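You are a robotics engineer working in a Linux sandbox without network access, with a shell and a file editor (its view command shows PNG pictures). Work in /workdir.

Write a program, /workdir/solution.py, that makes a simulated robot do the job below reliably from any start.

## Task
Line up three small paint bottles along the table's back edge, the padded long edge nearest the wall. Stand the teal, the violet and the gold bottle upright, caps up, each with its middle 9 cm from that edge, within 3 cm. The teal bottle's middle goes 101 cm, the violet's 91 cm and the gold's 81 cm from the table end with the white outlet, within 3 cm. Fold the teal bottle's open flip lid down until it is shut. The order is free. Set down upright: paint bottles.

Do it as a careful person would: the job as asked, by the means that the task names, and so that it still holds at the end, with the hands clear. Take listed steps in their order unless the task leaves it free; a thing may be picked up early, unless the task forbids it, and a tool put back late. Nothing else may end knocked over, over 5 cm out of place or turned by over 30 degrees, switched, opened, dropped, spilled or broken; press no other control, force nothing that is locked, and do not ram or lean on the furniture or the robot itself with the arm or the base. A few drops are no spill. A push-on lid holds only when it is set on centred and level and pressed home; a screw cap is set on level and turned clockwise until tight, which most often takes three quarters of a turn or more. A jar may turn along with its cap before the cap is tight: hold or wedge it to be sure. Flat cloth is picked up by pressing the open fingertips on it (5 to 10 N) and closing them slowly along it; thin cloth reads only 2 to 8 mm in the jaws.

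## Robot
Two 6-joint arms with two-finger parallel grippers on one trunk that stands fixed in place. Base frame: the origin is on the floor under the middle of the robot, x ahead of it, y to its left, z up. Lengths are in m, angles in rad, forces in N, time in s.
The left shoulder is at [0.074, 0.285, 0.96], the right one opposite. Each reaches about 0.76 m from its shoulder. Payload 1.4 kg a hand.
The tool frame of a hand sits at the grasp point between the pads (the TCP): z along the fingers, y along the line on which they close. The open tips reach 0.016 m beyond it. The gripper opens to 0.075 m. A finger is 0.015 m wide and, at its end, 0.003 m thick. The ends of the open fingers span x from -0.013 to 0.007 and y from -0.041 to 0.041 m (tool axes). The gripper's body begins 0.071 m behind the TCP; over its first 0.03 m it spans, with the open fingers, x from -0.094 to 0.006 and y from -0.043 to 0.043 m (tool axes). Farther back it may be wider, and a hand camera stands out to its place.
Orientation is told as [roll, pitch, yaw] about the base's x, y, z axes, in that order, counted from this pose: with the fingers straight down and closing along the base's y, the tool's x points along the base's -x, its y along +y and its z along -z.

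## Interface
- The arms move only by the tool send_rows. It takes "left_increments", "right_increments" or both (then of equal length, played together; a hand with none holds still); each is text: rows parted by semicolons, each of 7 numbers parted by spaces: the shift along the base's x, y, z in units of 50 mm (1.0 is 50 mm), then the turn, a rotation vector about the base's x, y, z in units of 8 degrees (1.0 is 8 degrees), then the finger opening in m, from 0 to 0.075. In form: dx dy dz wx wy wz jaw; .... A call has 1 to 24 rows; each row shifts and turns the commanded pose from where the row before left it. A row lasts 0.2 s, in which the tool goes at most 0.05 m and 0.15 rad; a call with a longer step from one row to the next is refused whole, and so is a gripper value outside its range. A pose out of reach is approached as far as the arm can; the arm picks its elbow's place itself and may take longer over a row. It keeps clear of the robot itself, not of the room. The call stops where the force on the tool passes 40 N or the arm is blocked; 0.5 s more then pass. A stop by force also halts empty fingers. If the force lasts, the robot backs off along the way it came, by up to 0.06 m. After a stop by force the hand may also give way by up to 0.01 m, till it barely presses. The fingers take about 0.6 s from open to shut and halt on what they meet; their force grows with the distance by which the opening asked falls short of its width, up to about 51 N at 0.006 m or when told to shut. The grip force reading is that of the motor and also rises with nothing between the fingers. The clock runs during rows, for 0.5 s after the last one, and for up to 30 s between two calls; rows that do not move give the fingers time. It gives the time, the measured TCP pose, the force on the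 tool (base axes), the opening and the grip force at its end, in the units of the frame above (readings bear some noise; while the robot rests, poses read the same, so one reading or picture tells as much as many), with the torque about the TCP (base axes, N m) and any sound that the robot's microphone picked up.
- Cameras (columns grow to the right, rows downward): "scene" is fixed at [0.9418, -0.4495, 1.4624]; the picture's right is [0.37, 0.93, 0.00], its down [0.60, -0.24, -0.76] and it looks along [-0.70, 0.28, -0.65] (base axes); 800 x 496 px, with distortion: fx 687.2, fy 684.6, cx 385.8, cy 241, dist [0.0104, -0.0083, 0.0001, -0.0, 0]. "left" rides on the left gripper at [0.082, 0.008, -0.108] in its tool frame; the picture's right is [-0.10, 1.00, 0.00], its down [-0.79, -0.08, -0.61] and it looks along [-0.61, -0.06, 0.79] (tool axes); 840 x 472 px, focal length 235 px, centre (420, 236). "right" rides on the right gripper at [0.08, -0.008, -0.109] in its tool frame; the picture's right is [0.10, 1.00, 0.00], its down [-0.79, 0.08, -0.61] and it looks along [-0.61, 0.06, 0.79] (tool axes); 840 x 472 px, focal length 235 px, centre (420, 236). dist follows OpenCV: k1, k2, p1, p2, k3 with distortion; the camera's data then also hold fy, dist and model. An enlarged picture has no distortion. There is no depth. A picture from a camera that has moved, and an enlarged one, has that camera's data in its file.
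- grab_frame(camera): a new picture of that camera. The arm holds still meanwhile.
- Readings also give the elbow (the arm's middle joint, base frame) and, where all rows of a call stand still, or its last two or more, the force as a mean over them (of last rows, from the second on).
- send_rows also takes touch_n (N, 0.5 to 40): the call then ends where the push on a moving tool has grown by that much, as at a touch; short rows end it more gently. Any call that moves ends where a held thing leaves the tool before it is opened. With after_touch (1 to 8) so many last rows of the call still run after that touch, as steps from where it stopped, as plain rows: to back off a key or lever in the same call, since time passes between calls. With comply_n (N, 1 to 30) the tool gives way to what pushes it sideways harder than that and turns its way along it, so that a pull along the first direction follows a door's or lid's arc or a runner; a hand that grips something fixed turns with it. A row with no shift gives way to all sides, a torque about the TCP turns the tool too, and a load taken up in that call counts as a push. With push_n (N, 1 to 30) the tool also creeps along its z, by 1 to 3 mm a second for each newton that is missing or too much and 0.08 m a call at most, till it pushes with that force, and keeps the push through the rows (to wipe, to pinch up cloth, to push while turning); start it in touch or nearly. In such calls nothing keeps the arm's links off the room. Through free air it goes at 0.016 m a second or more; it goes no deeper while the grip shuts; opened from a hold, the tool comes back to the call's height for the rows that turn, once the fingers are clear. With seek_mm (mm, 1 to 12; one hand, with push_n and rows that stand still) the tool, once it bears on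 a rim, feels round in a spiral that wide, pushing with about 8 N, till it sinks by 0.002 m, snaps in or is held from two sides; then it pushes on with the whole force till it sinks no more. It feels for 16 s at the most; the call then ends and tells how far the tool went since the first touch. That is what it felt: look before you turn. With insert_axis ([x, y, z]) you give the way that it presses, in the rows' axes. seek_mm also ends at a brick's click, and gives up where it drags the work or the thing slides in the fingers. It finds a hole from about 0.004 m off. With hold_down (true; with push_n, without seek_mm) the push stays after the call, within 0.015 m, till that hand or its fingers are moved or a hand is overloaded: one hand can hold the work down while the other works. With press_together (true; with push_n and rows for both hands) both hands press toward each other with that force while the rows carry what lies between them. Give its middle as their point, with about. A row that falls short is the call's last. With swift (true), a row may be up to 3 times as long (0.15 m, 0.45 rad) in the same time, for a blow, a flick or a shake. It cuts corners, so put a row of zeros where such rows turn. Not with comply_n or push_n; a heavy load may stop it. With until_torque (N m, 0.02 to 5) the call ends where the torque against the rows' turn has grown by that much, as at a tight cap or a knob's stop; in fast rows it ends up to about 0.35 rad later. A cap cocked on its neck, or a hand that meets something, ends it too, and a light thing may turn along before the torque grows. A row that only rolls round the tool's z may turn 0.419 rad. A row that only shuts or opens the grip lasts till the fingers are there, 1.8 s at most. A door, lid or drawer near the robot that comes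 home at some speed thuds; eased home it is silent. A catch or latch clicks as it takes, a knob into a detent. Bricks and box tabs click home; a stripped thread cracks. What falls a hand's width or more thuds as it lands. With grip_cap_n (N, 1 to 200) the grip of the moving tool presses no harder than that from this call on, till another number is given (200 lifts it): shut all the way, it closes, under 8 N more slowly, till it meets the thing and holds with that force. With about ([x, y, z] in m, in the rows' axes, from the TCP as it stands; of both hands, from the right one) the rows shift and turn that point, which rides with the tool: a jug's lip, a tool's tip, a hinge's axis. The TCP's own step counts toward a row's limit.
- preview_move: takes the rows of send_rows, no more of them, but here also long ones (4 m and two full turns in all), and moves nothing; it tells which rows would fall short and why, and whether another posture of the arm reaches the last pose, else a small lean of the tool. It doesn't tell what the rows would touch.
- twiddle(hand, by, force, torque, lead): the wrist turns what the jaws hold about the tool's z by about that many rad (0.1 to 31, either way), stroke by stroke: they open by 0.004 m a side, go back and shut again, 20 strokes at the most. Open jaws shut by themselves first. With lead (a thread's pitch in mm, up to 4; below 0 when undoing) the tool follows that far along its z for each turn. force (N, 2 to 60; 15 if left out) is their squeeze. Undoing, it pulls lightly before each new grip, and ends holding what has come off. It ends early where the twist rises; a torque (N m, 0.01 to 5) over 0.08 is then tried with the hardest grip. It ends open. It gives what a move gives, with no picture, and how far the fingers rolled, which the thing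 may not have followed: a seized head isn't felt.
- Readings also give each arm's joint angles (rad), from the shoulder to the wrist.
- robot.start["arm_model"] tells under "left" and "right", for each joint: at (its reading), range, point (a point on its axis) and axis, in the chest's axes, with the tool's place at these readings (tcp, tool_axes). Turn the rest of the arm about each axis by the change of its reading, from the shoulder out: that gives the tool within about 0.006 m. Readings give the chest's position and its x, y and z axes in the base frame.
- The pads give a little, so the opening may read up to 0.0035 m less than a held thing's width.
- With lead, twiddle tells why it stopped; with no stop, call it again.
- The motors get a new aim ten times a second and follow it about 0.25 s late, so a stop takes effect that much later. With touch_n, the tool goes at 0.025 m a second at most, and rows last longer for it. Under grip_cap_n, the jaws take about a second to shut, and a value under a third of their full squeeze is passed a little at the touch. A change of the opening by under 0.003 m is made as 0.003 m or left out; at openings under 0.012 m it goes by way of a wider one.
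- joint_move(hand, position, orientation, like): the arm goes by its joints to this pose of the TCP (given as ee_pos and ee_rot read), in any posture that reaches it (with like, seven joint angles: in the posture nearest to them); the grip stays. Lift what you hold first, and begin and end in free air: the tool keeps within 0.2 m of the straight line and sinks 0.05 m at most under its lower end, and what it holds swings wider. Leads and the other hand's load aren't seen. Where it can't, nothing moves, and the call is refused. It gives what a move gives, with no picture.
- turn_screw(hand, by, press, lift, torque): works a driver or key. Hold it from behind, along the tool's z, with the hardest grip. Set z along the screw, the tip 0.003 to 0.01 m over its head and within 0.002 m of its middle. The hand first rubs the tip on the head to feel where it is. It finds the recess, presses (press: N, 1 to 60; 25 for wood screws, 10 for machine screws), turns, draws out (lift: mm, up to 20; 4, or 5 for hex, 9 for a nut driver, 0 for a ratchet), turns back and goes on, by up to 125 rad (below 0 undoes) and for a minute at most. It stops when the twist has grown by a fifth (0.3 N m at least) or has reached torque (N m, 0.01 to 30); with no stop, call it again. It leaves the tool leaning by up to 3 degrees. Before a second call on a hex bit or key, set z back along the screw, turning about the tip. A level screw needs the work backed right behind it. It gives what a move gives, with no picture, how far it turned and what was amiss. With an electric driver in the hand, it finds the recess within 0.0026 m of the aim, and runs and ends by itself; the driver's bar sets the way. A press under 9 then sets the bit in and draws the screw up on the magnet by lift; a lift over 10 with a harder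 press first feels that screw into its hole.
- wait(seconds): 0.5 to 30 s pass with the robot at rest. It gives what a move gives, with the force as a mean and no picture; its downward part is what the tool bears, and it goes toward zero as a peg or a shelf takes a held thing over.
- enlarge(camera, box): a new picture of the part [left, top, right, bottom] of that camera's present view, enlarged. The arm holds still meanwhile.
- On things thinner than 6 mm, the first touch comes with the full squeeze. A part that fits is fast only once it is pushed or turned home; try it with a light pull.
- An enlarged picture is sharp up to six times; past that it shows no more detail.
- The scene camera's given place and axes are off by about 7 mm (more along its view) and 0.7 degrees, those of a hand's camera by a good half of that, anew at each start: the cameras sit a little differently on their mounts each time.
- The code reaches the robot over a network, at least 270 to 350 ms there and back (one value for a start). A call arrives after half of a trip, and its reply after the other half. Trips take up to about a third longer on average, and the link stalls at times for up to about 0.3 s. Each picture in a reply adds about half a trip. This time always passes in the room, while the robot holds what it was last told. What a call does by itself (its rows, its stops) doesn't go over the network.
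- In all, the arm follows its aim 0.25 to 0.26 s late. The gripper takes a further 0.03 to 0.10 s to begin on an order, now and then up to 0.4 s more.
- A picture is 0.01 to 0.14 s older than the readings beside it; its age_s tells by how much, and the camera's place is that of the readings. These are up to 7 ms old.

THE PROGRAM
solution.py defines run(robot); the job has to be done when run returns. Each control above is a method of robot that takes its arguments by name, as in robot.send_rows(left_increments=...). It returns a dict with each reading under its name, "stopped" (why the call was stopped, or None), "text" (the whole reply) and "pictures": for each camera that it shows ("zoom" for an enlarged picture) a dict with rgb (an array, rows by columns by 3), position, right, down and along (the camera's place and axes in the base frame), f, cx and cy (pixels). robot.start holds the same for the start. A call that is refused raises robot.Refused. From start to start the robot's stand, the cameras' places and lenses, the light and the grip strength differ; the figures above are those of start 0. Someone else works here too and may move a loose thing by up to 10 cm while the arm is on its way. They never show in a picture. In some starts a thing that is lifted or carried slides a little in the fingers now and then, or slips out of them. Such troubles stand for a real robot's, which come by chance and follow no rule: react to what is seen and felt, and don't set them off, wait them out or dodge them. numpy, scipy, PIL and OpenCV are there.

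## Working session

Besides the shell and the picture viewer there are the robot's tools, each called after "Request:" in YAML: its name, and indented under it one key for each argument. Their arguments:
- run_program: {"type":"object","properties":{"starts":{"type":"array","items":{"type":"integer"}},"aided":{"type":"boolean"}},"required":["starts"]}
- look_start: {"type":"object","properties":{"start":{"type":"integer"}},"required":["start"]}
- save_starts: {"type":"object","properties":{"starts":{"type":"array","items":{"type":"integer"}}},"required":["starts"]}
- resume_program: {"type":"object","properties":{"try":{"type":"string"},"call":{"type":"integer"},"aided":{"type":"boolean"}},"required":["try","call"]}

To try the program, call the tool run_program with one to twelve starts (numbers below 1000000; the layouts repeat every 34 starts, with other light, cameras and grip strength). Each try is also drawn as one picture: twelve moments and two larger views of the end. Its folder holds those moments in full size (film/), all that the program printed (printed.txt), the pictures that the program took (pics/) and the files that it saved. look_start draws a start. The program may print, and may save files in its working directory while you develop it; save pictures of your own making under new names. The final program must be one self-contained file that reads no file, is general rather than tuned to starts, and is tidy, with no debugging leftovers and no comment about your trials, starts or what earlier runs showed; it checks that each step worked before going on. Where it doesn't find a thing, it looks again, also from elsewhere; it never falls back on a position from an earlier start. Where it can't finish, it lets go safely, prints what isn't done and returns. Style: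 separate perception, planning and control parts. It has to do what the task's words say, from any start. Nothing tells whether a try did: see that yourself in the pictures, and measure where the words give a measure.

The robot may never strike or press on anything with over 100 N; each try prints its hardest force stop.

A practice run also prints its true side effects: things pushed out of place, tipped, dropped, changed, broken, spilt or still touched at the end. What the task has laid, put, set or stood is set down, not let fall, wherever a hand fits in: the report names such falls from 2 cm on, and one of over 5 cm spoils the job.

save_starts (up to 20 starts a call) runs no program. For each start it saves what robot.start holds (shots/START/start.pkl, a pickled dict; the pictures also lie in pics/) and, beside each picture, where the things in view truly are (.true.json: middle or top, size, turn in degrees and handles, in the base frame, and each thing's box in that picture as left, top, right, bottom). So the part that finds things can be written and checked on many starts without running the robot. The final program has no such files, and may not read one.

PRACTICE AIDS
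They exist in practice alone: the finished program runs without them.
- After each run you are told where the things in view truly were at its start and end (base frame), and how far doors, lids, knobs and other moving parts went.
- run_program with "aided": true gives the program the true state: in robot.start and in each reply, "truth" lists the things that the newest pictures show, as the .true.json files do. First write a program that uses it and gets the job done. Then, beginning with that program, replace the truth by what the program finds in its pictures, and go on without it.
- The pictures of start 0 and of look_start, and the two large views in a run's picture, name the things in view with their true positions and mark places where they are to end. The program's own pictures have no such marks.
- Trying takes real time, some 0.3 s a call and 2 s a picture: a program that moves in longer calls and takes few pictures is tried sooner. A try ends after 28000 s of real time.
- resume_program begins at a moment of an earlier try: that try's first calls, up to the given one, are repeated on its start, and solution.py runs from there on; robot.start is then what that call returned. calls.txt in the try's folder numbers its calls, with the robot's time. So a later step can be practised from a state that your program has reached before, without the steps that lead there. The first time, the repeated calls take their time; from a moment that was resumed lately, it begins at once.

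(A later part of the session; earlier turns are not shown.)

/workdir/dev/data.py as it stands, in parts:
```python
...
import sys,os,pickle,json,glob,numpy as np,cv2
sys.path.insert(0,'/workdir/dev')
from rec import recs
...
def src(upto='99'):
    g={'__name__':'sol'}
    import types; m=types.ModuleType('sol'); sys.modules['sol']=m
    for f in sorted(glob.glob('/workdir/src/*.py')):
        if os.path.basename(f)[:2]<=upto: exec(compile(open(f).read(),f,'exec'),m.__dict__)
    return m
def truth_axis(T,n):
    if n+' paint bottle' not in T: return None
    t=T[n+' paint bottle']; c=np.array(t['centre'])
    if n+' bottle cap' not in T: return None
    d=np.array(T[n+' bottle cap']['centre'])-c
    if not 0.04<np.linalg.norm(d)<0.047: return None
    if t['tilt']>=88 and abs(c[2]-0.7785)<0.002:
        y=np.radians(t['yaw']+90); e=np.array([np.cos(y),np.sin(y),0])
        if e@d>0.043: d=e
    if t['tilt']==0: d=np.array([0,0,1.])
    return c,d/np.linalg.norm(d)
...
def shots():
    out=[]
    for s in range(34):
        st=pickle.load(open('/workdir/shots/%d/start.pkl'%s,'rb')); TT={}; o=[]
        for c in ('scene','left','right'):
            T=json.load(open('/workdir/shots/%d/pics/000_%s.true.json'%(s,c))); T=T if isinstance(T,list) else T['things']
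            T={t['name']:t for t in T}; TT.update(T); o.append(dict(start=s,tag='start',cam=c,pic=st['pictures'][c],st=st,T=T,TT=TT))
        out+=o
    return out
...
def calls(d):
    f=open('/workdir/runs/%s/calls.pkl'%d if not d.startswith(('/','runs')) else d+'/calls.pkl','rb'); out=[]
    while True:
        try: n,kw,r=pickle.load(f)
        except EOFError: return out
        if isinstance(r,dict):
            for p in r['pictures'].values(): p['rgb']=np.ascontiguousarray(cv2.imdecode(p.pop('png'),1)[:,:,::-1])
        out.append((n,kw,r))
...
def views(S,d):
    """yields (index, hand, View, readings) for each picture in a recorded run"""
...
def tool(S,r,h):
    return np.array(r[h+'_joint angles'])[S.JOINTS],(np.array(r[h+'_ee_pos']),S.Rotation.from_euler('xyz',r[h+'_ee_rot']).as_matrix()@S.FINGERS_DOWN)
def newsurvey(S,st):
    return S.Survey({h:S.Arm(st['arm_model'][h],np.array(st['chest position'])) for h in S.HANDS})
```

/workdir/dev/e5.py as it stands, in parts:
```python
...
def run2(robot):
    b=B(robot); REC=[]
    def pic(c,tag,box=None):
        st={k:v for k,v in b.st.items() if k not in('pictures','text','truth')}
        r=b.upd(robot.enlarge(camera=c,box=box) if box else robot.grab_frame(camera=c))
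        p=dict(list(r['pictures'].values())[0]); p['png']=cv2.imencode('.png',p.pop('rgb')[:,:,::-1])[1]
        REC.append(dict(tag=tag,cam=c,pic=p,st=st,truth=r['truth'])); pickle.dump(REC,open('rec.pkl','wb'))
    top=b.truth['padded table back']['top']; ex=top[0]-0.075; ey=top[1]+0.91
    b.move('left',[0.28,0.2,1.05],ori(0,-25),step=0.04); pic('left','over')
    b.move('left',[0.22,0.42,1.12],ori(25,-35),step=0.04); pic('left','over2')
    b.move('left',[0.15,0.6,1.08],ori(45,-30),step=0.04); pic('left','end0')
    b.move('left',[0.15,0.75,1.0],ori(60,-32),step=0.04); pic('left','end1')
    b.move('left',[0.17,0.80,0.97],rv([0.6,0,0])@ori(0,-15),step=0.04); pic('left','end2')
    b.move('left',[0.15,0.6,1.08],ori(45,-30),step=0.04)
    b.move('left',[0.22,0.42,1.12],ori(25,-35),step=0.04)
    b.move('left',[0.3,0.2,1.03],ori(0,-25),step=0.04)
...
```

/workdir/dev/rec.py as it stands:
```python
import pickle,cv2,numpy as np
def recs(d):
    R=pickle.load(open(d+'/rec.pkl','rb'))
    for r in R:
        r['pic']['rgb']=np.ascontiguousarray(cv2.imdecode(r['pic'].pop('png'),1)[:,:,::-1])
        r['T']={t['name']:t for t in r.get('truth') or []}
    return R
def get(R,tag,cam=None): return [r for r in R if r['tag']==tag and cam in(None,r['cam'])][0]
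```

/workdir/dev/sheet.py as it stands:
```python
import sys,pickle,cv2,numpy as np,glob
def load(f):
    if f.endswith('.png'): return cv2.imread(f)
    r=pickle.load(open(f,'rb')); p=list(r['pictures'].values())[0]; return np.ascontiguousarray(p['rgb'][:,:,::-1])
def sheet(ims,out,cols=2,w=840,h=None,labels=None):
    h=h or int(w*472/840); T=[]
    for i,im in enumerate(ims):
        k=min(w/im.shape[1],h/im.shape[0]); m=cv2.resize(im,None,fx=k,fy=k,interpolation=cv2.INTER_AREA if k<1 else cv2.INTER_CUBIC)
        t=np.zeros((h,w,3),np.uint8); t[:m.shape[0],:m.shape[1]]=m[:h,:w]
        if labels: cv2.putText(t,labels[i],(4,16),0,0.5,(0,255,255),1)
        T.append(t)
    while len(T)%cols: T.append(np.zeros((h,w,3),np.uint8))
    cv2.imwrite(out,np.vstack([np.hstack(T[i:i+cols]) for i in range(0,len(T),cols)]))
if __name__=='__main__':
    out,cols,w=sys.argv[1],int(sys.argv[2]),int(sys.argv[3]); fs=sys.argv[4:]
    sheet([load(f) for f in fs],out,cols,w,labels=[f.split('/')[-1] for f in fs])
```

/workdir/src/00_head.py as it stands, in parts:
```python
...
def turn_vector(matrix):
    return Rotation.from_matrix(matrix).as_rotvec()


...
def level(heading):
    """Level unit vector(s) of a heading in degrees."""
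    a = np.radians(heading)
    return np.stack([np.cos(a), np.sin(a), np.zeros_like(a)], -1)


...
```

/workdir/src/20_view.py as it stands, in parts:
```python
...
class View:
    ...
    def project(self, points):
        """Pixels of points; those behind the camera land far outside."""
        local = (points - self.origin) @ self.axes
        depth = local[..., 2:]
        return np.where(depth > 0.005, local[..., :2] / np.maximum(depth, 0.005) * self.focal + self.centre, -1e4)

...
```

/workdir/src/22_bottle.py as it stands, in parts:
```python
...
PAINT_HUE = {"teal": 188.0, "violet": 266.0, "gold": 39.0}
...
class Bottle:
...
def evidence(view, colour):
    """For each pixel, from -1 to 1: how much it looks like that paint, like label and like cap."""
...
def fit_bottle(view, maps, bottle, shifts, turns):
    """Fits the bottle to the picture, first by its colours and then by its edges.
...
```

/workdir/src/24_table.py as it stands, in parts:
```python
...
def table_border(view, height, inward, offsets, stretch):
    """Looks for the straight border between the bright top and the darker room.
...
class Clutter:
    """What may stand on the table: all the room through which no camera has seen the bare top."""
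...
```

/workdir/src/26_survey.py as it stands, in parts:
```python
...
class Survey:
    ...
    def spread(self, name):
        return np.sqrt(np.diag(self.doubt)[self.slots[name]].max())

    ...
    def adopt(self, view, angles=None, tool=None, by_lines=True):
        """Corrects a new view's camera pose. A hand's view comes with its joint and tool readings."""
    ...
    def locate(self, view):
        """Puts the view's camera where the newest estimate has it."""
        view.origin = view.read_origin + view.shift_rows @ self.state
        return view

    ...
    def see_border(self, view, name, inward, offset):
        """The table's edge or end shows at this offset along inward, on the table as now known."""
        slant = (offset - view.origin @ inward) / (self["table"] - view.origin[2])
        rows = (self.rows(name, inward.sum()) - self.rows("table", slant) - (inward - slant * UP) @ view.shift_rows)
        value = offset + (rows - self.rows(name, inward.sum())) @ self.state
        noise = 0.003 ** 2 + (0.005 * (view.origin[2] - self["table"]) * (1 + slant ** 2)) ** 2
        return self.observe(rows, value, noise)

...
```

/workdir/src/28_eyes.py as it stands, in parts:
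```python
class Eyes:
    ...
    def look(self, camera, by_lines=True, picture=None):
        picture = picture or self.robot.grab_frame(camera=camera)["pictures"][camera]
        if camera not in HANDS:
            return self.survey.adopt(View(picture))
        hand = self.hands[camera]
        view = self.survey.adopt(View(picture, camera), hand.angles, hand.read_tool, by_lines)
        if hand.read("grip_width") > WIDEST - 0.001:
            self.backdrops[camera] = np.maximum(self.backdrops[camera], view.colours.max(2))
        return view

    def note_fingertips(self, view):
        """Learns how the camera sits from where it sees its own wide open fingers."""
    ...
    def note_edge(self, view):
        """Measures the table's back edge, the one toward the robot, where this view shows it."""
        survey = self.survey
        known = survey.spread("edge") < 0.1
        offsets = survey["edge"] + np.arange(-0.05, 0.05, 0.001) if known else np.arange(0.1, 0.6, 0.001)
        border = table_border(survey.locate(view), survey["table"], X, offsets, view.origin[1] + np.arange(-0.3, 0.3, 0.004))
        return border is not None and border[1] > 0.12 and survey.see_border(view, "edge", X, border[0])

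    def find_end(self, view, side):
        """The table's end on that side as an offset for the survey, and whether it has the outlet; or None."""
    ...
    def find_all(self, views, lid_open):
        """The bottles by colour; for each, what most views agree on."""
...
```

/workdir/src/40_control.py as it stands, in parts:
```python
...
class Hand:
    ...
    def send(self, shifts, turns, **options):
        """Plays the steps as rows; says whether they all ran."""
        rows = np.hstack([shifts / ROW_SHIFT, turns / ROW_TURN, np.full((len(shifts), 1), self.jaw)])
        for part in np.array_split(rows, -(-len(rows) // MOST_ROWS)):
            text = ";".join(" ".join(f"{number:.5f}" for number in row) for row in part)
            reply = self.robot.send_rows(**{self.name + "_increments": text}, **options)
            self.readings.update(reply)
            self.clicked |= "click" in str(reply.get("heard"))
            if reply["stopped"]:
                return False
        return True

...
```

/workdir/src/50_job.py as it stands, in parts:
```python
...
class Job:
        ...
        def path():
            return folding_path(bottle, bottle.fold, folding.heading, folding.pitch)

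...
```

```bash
        taken = hand.pose
        try:
            hand.reach(shifted(taken, LIFT * UP), GENTLE)
            self.travel(hand, shifted(plan.release, LIFT * UP), 0.0, carried(bottle, taken, hand.pose))
            held = self.poise(hand, carried(bottle, taken, hand.pose), outcome)
            if not hand.lower(LIFT + 0.025):
                raise Trouble(f"the {bottle.colour} bottle didn't come to rest on the table")
            self.planner.bottles[bottle.colour] = outcome
            if bottle.lid_open:
                self.fold = held.fold
        except Trouble:
            self.put_back(hand, bottle, taken)
            raise
        finally:
            self.let_go(hand)

    def poise(self, hand, bottle, outcome):
        """Brings the held bottle over its place, upright if it is to stand, however it has slid in the fingers."""
        spot = np.r_[outcome.middle[:2], self.survey["table"]]
        for _ in range(4):
            colour, bottle = bottle.colour, hand.holds_bottle and self.eyes.sight_held(hand.name, bottle, outcome.standing)
            if not bottle:
                raise Trouble(f"the {colour} bottle has slipped")
            pose = hand.pose
            lean = np.degrees(np.arcsin(bottle.axis @ level(pose[3]))) if outcome.standing else 0.0
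            release = release_pose(bottle, pose, spot, pose[3], pose[4] - lean)
            if self.planner.judge(hand.name, release[None, None], OPEN_JAW, self.planner.obstacles(hand.name, colour))[0] >= UNFIT:
                raise Trouble(f"the {colour} bottle has slid too far in the fingers")
            hand.reach(shifted(release, LIFT * UP), GENTLE)
            bottle = carried(bottle, pose, hand.pose)
            if abs(lean) < 4:
                break
        return bottle

    def put_back(self, hand, bottle, taken):
        """Sets a bottle that is still held back down where it was taken."""
        if hand.holds_bottle:
            pose = hand.pose
            hand.move(self.planner.route(hand.name, pose, shifted(taken, LIFT * UP), 0.0, carried(bottle, taken, pose))[0], STEADY)
            hand.lower(LIFT + 0.025)

    def shut_lid(self, bottle, folding):
        """One hand holds the bottle where it stands; the other folds the lid down and presses it home."""
        holder, presser = self.hands[folding.holder], self.hands[folding.presser]
        bottle = self.grasp(holder, bottle, folding.hold)
        try:
            self.fold = bottle.fold
            if bottle.fold is None:
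                bottle = replace(bottle, fold=level(folding.heading))
            if folding.cost_for(bottle.fold) >= UNFIT:
                raise Trouble("the lid's hinge faces another way")
            clicked = self.fold_and_press(presser, bottle, folding)
            seen = self.eyes.sight_held(holder.name, bottle, upright=False)
            if not clicked or (seen and seen.fold is not None):
                raise Trouble("the lid didn't snap shut")
            self.lid_open = False
        finally:
            self.withdraw([presser.name])
            self.let_go(holder)

    def fold_and_press(self, hand, bottle, folding):
        def path():
            return folding_path(bottle, bottle.fold, folding.heading, folding.pitch)

        self.travel(hand, path()[0], PRESSING_JAW)
        try:
            hand.reach(path()[1] + [0, 0, 0.012, 0, 0], STEADY)
            for legs in (slice(1, 4), slice(3, 5)):
                bottle = self.eyes.sight_from_side(hand.name, bottle)
                if bottle is None:
                    raise Trouble("the held bottle doesn't show from the side")
                hand.reach(path()[legs], GENTLE / 2)
            return hand.press(HARDEST_PRESS)
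        finally:
            pose = hand.pose
            back = -level(pose[3])
            hand.move([shifted(pose, 0.012 * UP), shifted(pose, 0.07 * back + 0.02 * UP), shifted(pose, 0.09 * back + 0.09 * UP)], STEADY)

    def withdraw(self, names=HANDS):
        """Takes the hands back to their lookouts by the clearest way."""
        for name in names:
            hand, lookout = self.hands[name], self.for_side(name, LOOKOUTS[0])
            for _ in range(2):
                if np.linalg.norm(hand.pose[:3] - lookout[:3]) > 0.03:
                    hand.move(self.planner.route(name, hand.pose, lookout, hand.jaw)[0][1:])


def run(robot):
    try:
        undone = Job(robot).do()
    except Trouble as trouble:
        undone = [f"all of it, since {trouble}"]
    print("Not done: " + "; ".join(undone) + "." if undone else "Done: the three bottles stand in line, and the lid is shut.")
E
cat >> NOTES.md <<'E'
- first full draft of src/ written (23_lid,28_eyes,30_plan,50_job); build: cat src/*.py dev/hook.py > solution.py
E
wc -l src/*.py
```

```text
   76 src/00_head.py
   70 src/10_robot.py
  123 src/20_view.py
  210 src/22_bottle.py
   50 src/23_lid.py
  106 src/24_table.py
  126 src/26_survey.py
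  101 src/28_eyes.py
  222 src/30_plan.py
  152 src/40_control.py
  284 src/50_job.py
 1520 total
```

```bash
cd /workdir; cat > /tmp/t1.py <<'E'
import os; os.environ['OMP_NUM_THREADS']='1'
import sys,time; sys.path.insert(0,'/workdir/dev')
from data import *
S=src('50')
def job(d):
    out=[]; P=lambda *a: out.append(' '.join(str(x) for x in a))
    C=calls(d); st=C[0][2]
    class R: start=st
    J=S.Job(R); sv=J.survey; E=J.eyes; rd=J.hands['left'].readings; TT={}
    for n,kw,r in C: TT.update({t['name']:t for t in r.get('truth') or []})
    t=TT['padded table back']['top']; ex,ey=t[0]-.075,t[1]+.91
    def rep(tag): P(d,tag,'table %.1f edge %.1f end %.1f'%((sv['table']-.762)*1e3,(sv['edge']-ex)*1e3,(sv['end']-ey)*1e3),[((sv[c]-TT[c+' paint bottle']['centre'][:2])*1e3).round(0) for c in S.FROM_END])
    V=[E.look(c,picture=st['pictures'][c]) for c in ('left','right','scene')]
    P([E.note_edge(v) for v in V[:2]]); B=E.find_all(V,True); rep('start'); W={}
    for i,(n,kw,r) in enumerate(C):
        if n=='send_rows': rd.update(r)
        if n!='grab_frame': continue
        c=kw['camera']; v=E.look(c,picture=r['pictures'][c]); W[i]=v
        ok=E.note_edge(v) if c!='scene' else None
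        if i<=9: B=E.find_all([v],True); P('  ',i,c,ok,{k:round(b.likeness,2) for k,b in B.items()})
        if i==9:
            rep('look'); m0=[sv[h+' mount'] for h in S.HANDS]; E.note_fingertips(W[4]); E.note_fingertips(W[8]); P('mount',[((sv[h+' mount']-m)*1e3).round(1) for h,m in zip(S.HANDS,m0)],[round(sv.spread(h+' mount')*1e3,1) for h in S.HANDS]); rep('tips')
            B=E.find_all([W[4],W[8],W[9]],True)
            Cl=S.Clutter([sv.locate(W[k]) for k in(4,8,9)],sv['table'],sv['edge'],B.values())
        if i>11:
            f=E.find_end(v,1 if c=='left' else -1); P('  ',i,c,ok,f and (round((-f[0]-(ey if c=='left' else 1.82-ey))*1e3),f[1]))
            if f and f[1] and c=='left': sv.see_border(v,'end',-S.Y,f[0])
        if i==18: pass
    rep('end'); P([np.degrees(sv[h+' joints']).round(1) for h in S.HANDS])
    rd.update({k:x for k,x in C[7][2].items()}); J.side=1
    pickle.dump(dict(st=st,rd={k:x for k,x in rd.items() if k!='pictures'},state=sv.state,doubt=sv.doubt,corner=Cl.corner,dist=Cl.distances,B={k:b.__dict__ for k,b in B.items()}),open('/tmp/world_%s.pkl'%d,'wb'))
    return '\n'.join(out)
from multiprocessing import Pool
with Pool(2) as P: print('\n'.join(P.map(job,['012_start0','012_start1','012_start5','012_start12'])))
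E
time python /tmp/t1.py
```

```text
[True, True]
012_start0 start table 2.1 edge -5.7 end -860.0 [array([-6.,  2.]), array([-6.,  4.]), array([-8.,  4.])]
   2 right True {'gold': np.float64(0.57), 'violet': np.float64(0.44), 'teal': np.float64(0.43)}
   4 right False {'gold': np.float64(0.57), 'violet': np.float64(0.42), 'teal': np.float64(0.43)}
   6 left False {'gold': np.float64(0.49), 'violet': np.float64(0.35), 'teal': np.float64(0.39)}
   8 left True {'gold': np.float64(0.48), 'violet': np.float64(0.37), 'teal': np.float64(0.39)}
   9 scene None {'gold': np.float64(0.59), 'violet': np.float64(0.46), 'teal': np.float64(0.52)}
012_start0 look table 1.8 edge -3.5 end -860.0 [array([-4.,  1.]), array([-4.,  2.]), array([-4.,  2.])]
mount [array([-5.3,  1.5, -0.9]), array([-0.9,  0.5, -2.9])] [np.float64(1.5), np.float64(1.5)]
012_start0 tips table 3.5 edge -1.3 end -860.0 [array([-2.,  3.]), array([-2.,  3.]), array([-2.,  3.])]
   13 left True (2, True)
   15 left True (1, True)
   17 left False (1, True)
   20 right True (-482, False)
   22 right True (-3, True)
   24 right True (-314, False)
   26 right True (-310, False)
012_start0 end table 4.8 edge -1.5 end 0.9 [array([-3.,  2.]), array([-3.,  2.]), array([-4.,  3.])]
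[array([ 0.4,  0.2, -0.5,  1. ,  0.8,  1. ]), array([-0.9,  0.4, -0.4,  1.2, -3.3,  1.6])]
[True, True]
012_start1 start table -5.6 edge -6.2 end -910.0 [array([-4.,  6.]), array([-2.,  4.]), array([-2.,  4.])]
   2 right True {'gold': np.float64(0.24), 'violet': np.float64(0.37), 'teal': np.float64(0.39)}
   4 right True {'gold': np.float64(0.54), 'violet': np.float64(0.32), 'teal': np.float64(0.35)}
   6 left True {'gold': np.float64(0.51), 'violet': np.float64(0.34), 'teal': np.float64(0.36)}
   8 left True {'gold': np.float64(0.52), 'violet': np.float64(0.35), 'teal': np.float64(0.39)}
   9 scene None {'gold': np.float64(0.59), 'violet': np.float64(0.52), 'teal': np.float64(0.52)}
012_start1 look table -2.3 edge -6.2 end -910.0 [array([-4.,  8.]), array([-3.,  4.]), array([-3.,  4.])]
mount [array([-1.8, -4.6,  2.5]), array([-2.7, -2.5,  0.5])] [np.float64(2.9), np.float64(1.5)]
012_start1 tips table -1.6 edge -4.7 end -910.0 [array([-3.,  5.]), array([-2.,  1.]), array([-2.,  2.])]
   13 left True (22, True)
   15 left True (-149, False)
   17 left True (14, True)
   20 right True (-13, False)
   22 right True (-10, False)
   24 right True (-318, False)
   26 right True (-5, True)
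012_start1 end table -0.5 edge -5.1 end 17.2 [array([-5.,  3.]), array([-5.,  0.]), array([-5.,  1.])]
[array([ 0.1,  0.6, -1. ,  4.1,  0.1, -2.3]), array([-0.9, -0.6,  1.7, -0.5, -1.6,  5.5])]
[True, True]
012_start5 start table -11.8 edge -2.1 end -910.0 [array([-0., -1.]), array([1., 4.]), array([1., 3.])]
   2 right True {'gold': np.float64(0.51), 'violet': np.float64(0.35), 'teal': np.float64(0.36)}
   4 right False {'gold': np.float64(0.53), 'violet': np.float64(0.34), 'teal': np.float64(0.33)}
   6 left False {'gold': np.float64(0.51), 'violet': np.float64(0.36), 'teal': np.float64(0.41)}
   8 left True {'gold': np.float64(0.51), 'violet': np.float64(0.4), 'teal': np.float64(0.41)}
   9 scene None {'gold': np.float64(0.53), 'violet': np.float64(0.38), 'teal': np.float64(0.36)}
012_start5 look table -4.8 edge -1.8 end -910.0 [array([1., 5.]), array([1., 2.]), array([1., 2.])]
mount [array([-0.8, -0.1, -0.2]), array([-3. , -0. , -2.9])] [np.float64(3.8), np.float64(1.5)]
012_start5 tips table -3.1 edge -0.3 end -910.0 [array([2., 4.]), array([2., 2.]), array([2., 2.])]
   13 left True (-134, False)
   15 left True (-141, False)
   17 left True (23, True)
   20 right True (-8, False)
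   22 right True (-6, False)
   24 right True (-312, False)
   26 right True (-6, True)
012_start5 end table -0.5 edge -2.1 end 23.4 [array([-1.,  1.]), array([-1., -0.]), array([-1.,  0.])]
[array([ 0.5,  0.9, -0.7,  4.4,  2.3, -2.4]), array([-1.1,  0.1,  0.6, -0.9, -2.7,  2.1])]
[True, True]
012_start12 start table 0.8 edge -3.1 end -860.0 [array([-3.,  3.]), array([-3.,  3.]), array([-2.,  2.])]
   2 right True {'gold': np.float64(0.54), 'violet': np.float64(0.4), 'teal': np.float64(0.41)}
   4 right False {'gold': np.float64(0.59), 'violet': np.float64(0.4), 'teal': np.float64(0.43)}
   6 left False {'gold': np.float64(0.52), 'violet': np.float64(0.37), 'teal': np.float64(0.42)}
   8 left True {'gold': np.float64(0.49), 'violet': np.float64(0.39), 'teal': np.float64(0.41)}
   9 scene None {'gold': np.float64(0.57), 'violet': np.float64(0.48), 'teal': np.float64(0.49)}
012_start12 look table 0.5 edge -2.6 end -860.0 [array([-2.,  4.]), array([-1.,  2.]), array([-1.,  2.])]
mount [array([-1.8,  1.2,  3. ]), array([ 1.1, -1. ,  2.2])] [np.float64(1.4), np.float64(2.9)]
012_start12 tips table -0.8 edge -1.9 end -860.0 [array([-1.,  5.]), array([0., 2.]), array([1., 2.])]
   13 left True (9, True)
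   15 left True (9, True)
   17 left False (8, True)
   20 right True (-475, False)
   22 right True (6, True)
   24 right True (-307, False)
   26 right True (-306, False)
012_start12 end table 1.5 edge 0.5 end 7.8 [array([-0.,  4.]), array([0., 3.]), array([1., 3.])]
[array([ 0.3,  0.5, -0.3,  0.4,  1.6, -3.8]), array([ 0.2,  0.6, -0.9,  1.1, -0.3,  0. ])]
real	0m29.616s
user	0m54.289s
sys	0m1.004s
```

```bash
cd /workdir; cat > /tmp/t2.py <<'E'
import os; os.environ['OMP_NUM_THREADS']='1'
import sys,time; sys.path.insert(0,'/workdir/dev')
from data import *
S=src('50'); S.PAINT_HUE['berry']=328.
def job(d):
    out=[]; P=lambda *a: out.append(' '.join(str(x) for x in a)); TT={}
    C=calls(d)
    for n,kw,r in C: TT.update({t['name']:t for t in r.get('truth') or []})
    t=TT['padded table back']['top']; ex,ey=t[0]-.075,t[1]+.91
    W=pickle.load(open('/tmp/world_%s.pkl'%d,'rb'))
    for i,c,v,r,T in views(S,d):
        if c!='left' or i>17: continue
        sv=newsurvey(S,W['st']); sv.state=W['state'].copy(); sv.doubt=W['doubt'].copy()
        ra=v.axes.copy(); sv.adopt(v,*tool(S,r,c)); line='%s %2d rot %s corr %s '%(d,i,np.degrees(S.turn_vector(v.axes@ra.T)).round(1),((v.origin-v.read_origin)*1e3).round(0))
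        for col in('gold','berry'):
            m=np.array(TT[col+' paint bottle']['centre']); ax=S.UP if col=='berry' else S.level(182)
            px=v.project(m)
            if not(30<px[0]<810 and 20<px[1]<200): continue
            b=S.fit_bottle(v,S.evidence(v,col),S.Bottle(col,m,ax),.012*np.eye(3),[]); b=S.fit_bottle(v,S.evidence(v,col),b,.004*np.eye(3),[])
            line+=' %s %s L%.2f'%(col,((b.middle-m)*1e3).round(0),b.likeness)
        e=S.table_border(v,.762,S.X,ex+np.arange(-.05,.05,.001),v.origin[1]+np.arange(-.3,.3,.004))
        f=S.table_border(v,.762,-S.Y,-ey+np.arange(-.06,.06,.001),ex+np.arange(0,.4,.004))
        line+=' edge %s end %s slant %.2f'%(e and round((e[0]-ex)*1e3),f and (round((-f[0]-ey)*1e3),round(float(f[1]),2)),(ey-v.origin[1])/(v.origin[2]-.762))
        P(line)
    return '\n'.join(out)
from multiprocessing import Pool
with Pool(2) as P: print('\n'.join(P.map(job,['012_start0','012_start1','012_start5','012_start12'])))
E
time python /tmp/t2.py
```

```text
012_start0  0 rot [ 1.4 -0.9  0.6] corr [6. 1. 3.]  edge -1 end None slant 2.74
012_start0  6 rot [ 1.  -0.8  0.9] corr [4. 2. 7.]  gold [ 5.  0. -4.] L0.49 berry [ 7.  5. -6.] L0.36 edge None end None slant 2.10
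012_start0  8 rot [ 0.6 -0.1  0.7] corr [4. 1. 7.]  gold [ 5. -3. -3.] L0.48 berry [ 8. -2. -6.] L0.47 edge -1 end (5, 0.13) slant 1.60
012_start0 11 rot [-1.1  0.1  0.7] corr [3. 1. 8.]  gold [ 6. -7. -3.] L0.52 berry [ 8. -5. -2.] L0.46 edge 1 end (7, 0.16) slant 1.27
012_start0 13 rot [-1.3 -0.1  0.7] corr [4. 2. 8.]  berry [ 8. -8. -1.] L0.36 edge 1 end (5, 0.17) slant 0.93
012_start0 15 rot [-1.4 -0.2  0.6] corr [5. 2. 7.]  edge 3 end (4, 0.08) slant 0.68
012_start0 17 rot [-1.4 -0.3  0.6] corr [5. 3. 7.]  edge 3 end (3, 0.12) slant 0.57
012_start1  0 rot [ 2.4  2.3 -2.5] corr [1. 6. 2.]  edge -12 end None slant 2.60
012_start1  6 rot [ 4.6  1.2 -2.1] corr [ 2. 10.  2.]  gold [ 2.  2. -4.] L0.51 berry [ 3.  8. -7.] L0.42 edge -7 end None slant 2.26
012_start1  8 rot [ 1.9  3.  -2.2] corr [-1.  5.  4.]  gold [ 2. -0. -5.] L0.51 berry [ 2.  3. -5.] L0.51 edge -7 end (10, 0.09) slant 1.77
012_start1 11 rot [-2.3  2.1 -2. ] corr [ 1. -2.  3.]  gold [2. 1. 1.] L0.54 berry [ 6.  3. -2.] L0.48 edge -3 end (29, 0.06) slant 1.46
012_start1 13 rot [-3.2  1.5 -2. ] corr [ 3. -1.  2.]  berry [ 1.  5. -1.] L0.44 edge -6 end (20, 0.09) slant 1.10
012_start1 15 rot [-3.7  1.2 -2.2] corr [ 3. -1.  1.]  edge -6 end None slant 0.86
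012_start1 17 rot [-3.9  1.1 -2.4] corr [ 2. -1.  0.]  edge -7 end (15, 0.06) slant 0.76
012_start5  0 rot [ 5.2  1.5 -2.9] corr [ 5. 11.  5.]  edge -9 end (1, 0.07) slant 2.22
012_start5  6 rot [ 6.7  0.7 -1.6] corr [ 3. 15.  5.]  gold [ 3.  2. -4.] L0.51 berry [ 1.  6. -2.] L0.44 edge None end (14, 0.05) slant 2.20
012_start5  8 rot [ 4.1  3.8 -1.7] corr [-2.  9. 10.]  gold [ 2.  1. -1.] L0.51 berry [ 3.  4. -0.] L0.51 edge -3 end (16, 0.09) slant 1.73
012_start5 11 rot [-2.4  3.4 -1.3] corr [-2. -3. 11.]  gold [4. 8. 3.] L0.55 berry [ 6. 10.  2.] L0.48 edge 0 end (39, 0.06) slant 1.43
012_start5 13 rot [-3.6  3.1 -1.4] corr [-0. -2.  9.]  berry [ 3. 12.  1.] L0.43 edge -3 end (27, 0.08) slant 1.10
012_start5 15 rot [-4.1  3.  -1.7] corr [ 1. -2.  8.]  edge -4 end (21, 0.05) slant 0.84
012_start5 17 rot [-4.2  3.  -1.6] corr [-0. -2.  7.]  edge -5 end (23, 0.07) slant 0.75
012_start12  0 rot [ 2.  -2.  -4.4] corr [ 2.  9. -7.]  edge -2 end None slant 2.76
012_start12  6 rot [ 3.7 -2.  -3.2] corr [ 5. 10. -5.]  gold [ 7.  4. -6.] L0.52 berry [ 7.  8. -6.] L0.38 edge None end None slant 2.15
012_start12  8 rot [ 3.5 -0.7 -3.2] corr [ 4. 11. -2.]  gold [ 6.  0. -4.] L0.48 berry [ 8.  3. -5.] L0.47 edge 0 end (7, 0.12) slant 1.63
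012_start12 11 rot [ 1.5  1.8 -2.9] corr [-3. 11. -0.]  gold [ 8. -2. -1.] L0.52 berry [12. -1. -3.] L0.46 edge 3 end (13, 0.15) slant 1.30
012_start12 13 rot [ 0.7  2.  -3.1] corr [-4. 11. -2.]  berry [ 9. -2.  0.] L0.42 edge 3 end (9, 0.14) slant 0.95
012_start12 15 rot [ 0.2  1.9 -3.4] corr [-4. 10. -3.]  edge 4 end (9, 0.07) slant 0.69
012_start12 17 rot [-0.1  2.1 -3.4] corr [-5.  9. -4.]  edge 4 end (8, 0.08) slant 0.59
real	0m11.938s
user	0m22.342s
sys	0m0.371s
```

```bash
cd /workdir && ls -la . src dev && wc -l src/*.py
```

```text
.:
total 80
drwxr-xr-x  9 agent agent  4096 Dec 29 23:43 .
drwxr-xr-x 22 root  root   4096 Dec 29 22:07 ..
drwxr-xr-x  2 agent agent  4096 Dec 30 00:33 dev
drwxr-xr-x  2 agent agent  4096 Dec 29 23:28 my
drwxr-xr-x  2 agent agent  4096 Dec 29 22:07 pics
drwxr-xr-x 20 agent agent  4096 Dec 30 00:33 runs
drwxr-xr-x 36 agent agent  4096 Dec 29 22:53 shots
-rw-r--r--  1 agent agent 39817 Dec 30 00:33 solution.py
drwxr-xr-x  2 agent agent  4096 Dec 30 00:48 src
drwxr-xr-x  3 agent agent  4096 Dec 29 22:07 start0

dev:
total 68
drwxr-xr-x 2 agent agent 4096 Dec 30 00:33 .
drwxr-xr-x 9 agent agent 4096 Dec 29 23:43 ..
-rw-r--r-- 1 agent agent 4488 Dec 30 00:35 data.py
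-rw-r--r-- 1 agent agent 1631 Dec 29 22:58 e1.py
-rw-r--r-- 1 agent agent 1471 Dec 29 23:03 e2.py
-rw-r--r-- 1 agent agent 1654 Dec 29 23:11 e3.py
-rw-r--r-- 1 agent agent 1683 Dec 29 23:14 e4.py
-rw-r--r-- 1 agent agent 3833 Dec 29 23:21 e5.py
-rw-r--r-- 1 agent agent 1121 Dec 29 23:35 e6.py
-rw-r--r-- 1 agent agent 1181 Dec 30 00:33 e7.py
-rw-r--r-- 1 agent agent 1435 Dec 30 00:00 hook.py
-rw-r--r-- 1 agent agent 1541 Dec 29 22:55 kin.py
-rw-r--r-- 1 agent agent 2216 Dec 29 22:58 lib0.py
-rw-r--r-- 1 agent agent 1743 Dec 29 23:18 manh.py
-rw-r--r-- 1 agent agent  359 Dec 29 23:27 rec.py
-rw-r--r-- 1 agent agent  962 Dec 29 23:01 sheet.py

src:
total 100
drwxr-xr-x 2 agent agent  4096 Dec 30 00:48 .
drwxr-xr-x 9 agent agent  4096 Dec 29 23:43 ..
-rw-r--r-- 1 agent agent  2208 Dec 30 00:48 00_head.py
-rw-r--r-- 1 agent agent  3718 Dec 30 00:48 10_robot.py
-rw-r--r-- 1 agent agent  6669 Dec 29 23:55 20_view.py
-rw-r--r-- 1 agent agent 11017 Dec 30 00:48 22_bottle.py
-rw-r--r-- 1 agent agent  3090 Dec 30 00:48 23_lid.py
-rw-r--r-- 1 agent agent  5810 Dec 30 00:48 24_table.py
-rw-r--r-- 1 agent agent  6651 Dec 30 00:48 26_survey.py
-rw-r--r-- 1 agent agent  5814 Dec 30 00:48 28_eyes.py
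-rw-r--r-- 1 agent agent 11927 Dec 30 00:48 30_plan.py
-rw-r--r-- 1 agent agent  6949 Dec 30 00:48 40_control.py
-rw-r--r-- 1 agent agent 13981 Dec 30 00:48 50_job.py
   76 src/00_head.py
   70 src/10_robot.py
  123 src/20_view.py
  210 src/22_bottle.py
   50 src/23_lid.py
  106 src/24_table.py
  126 src/26_survey.py
  101 src/28_eyes.py
  222 src/30_plan.py
  152 src/40_control.py
  284 src/50_job.py
 1520 total
```

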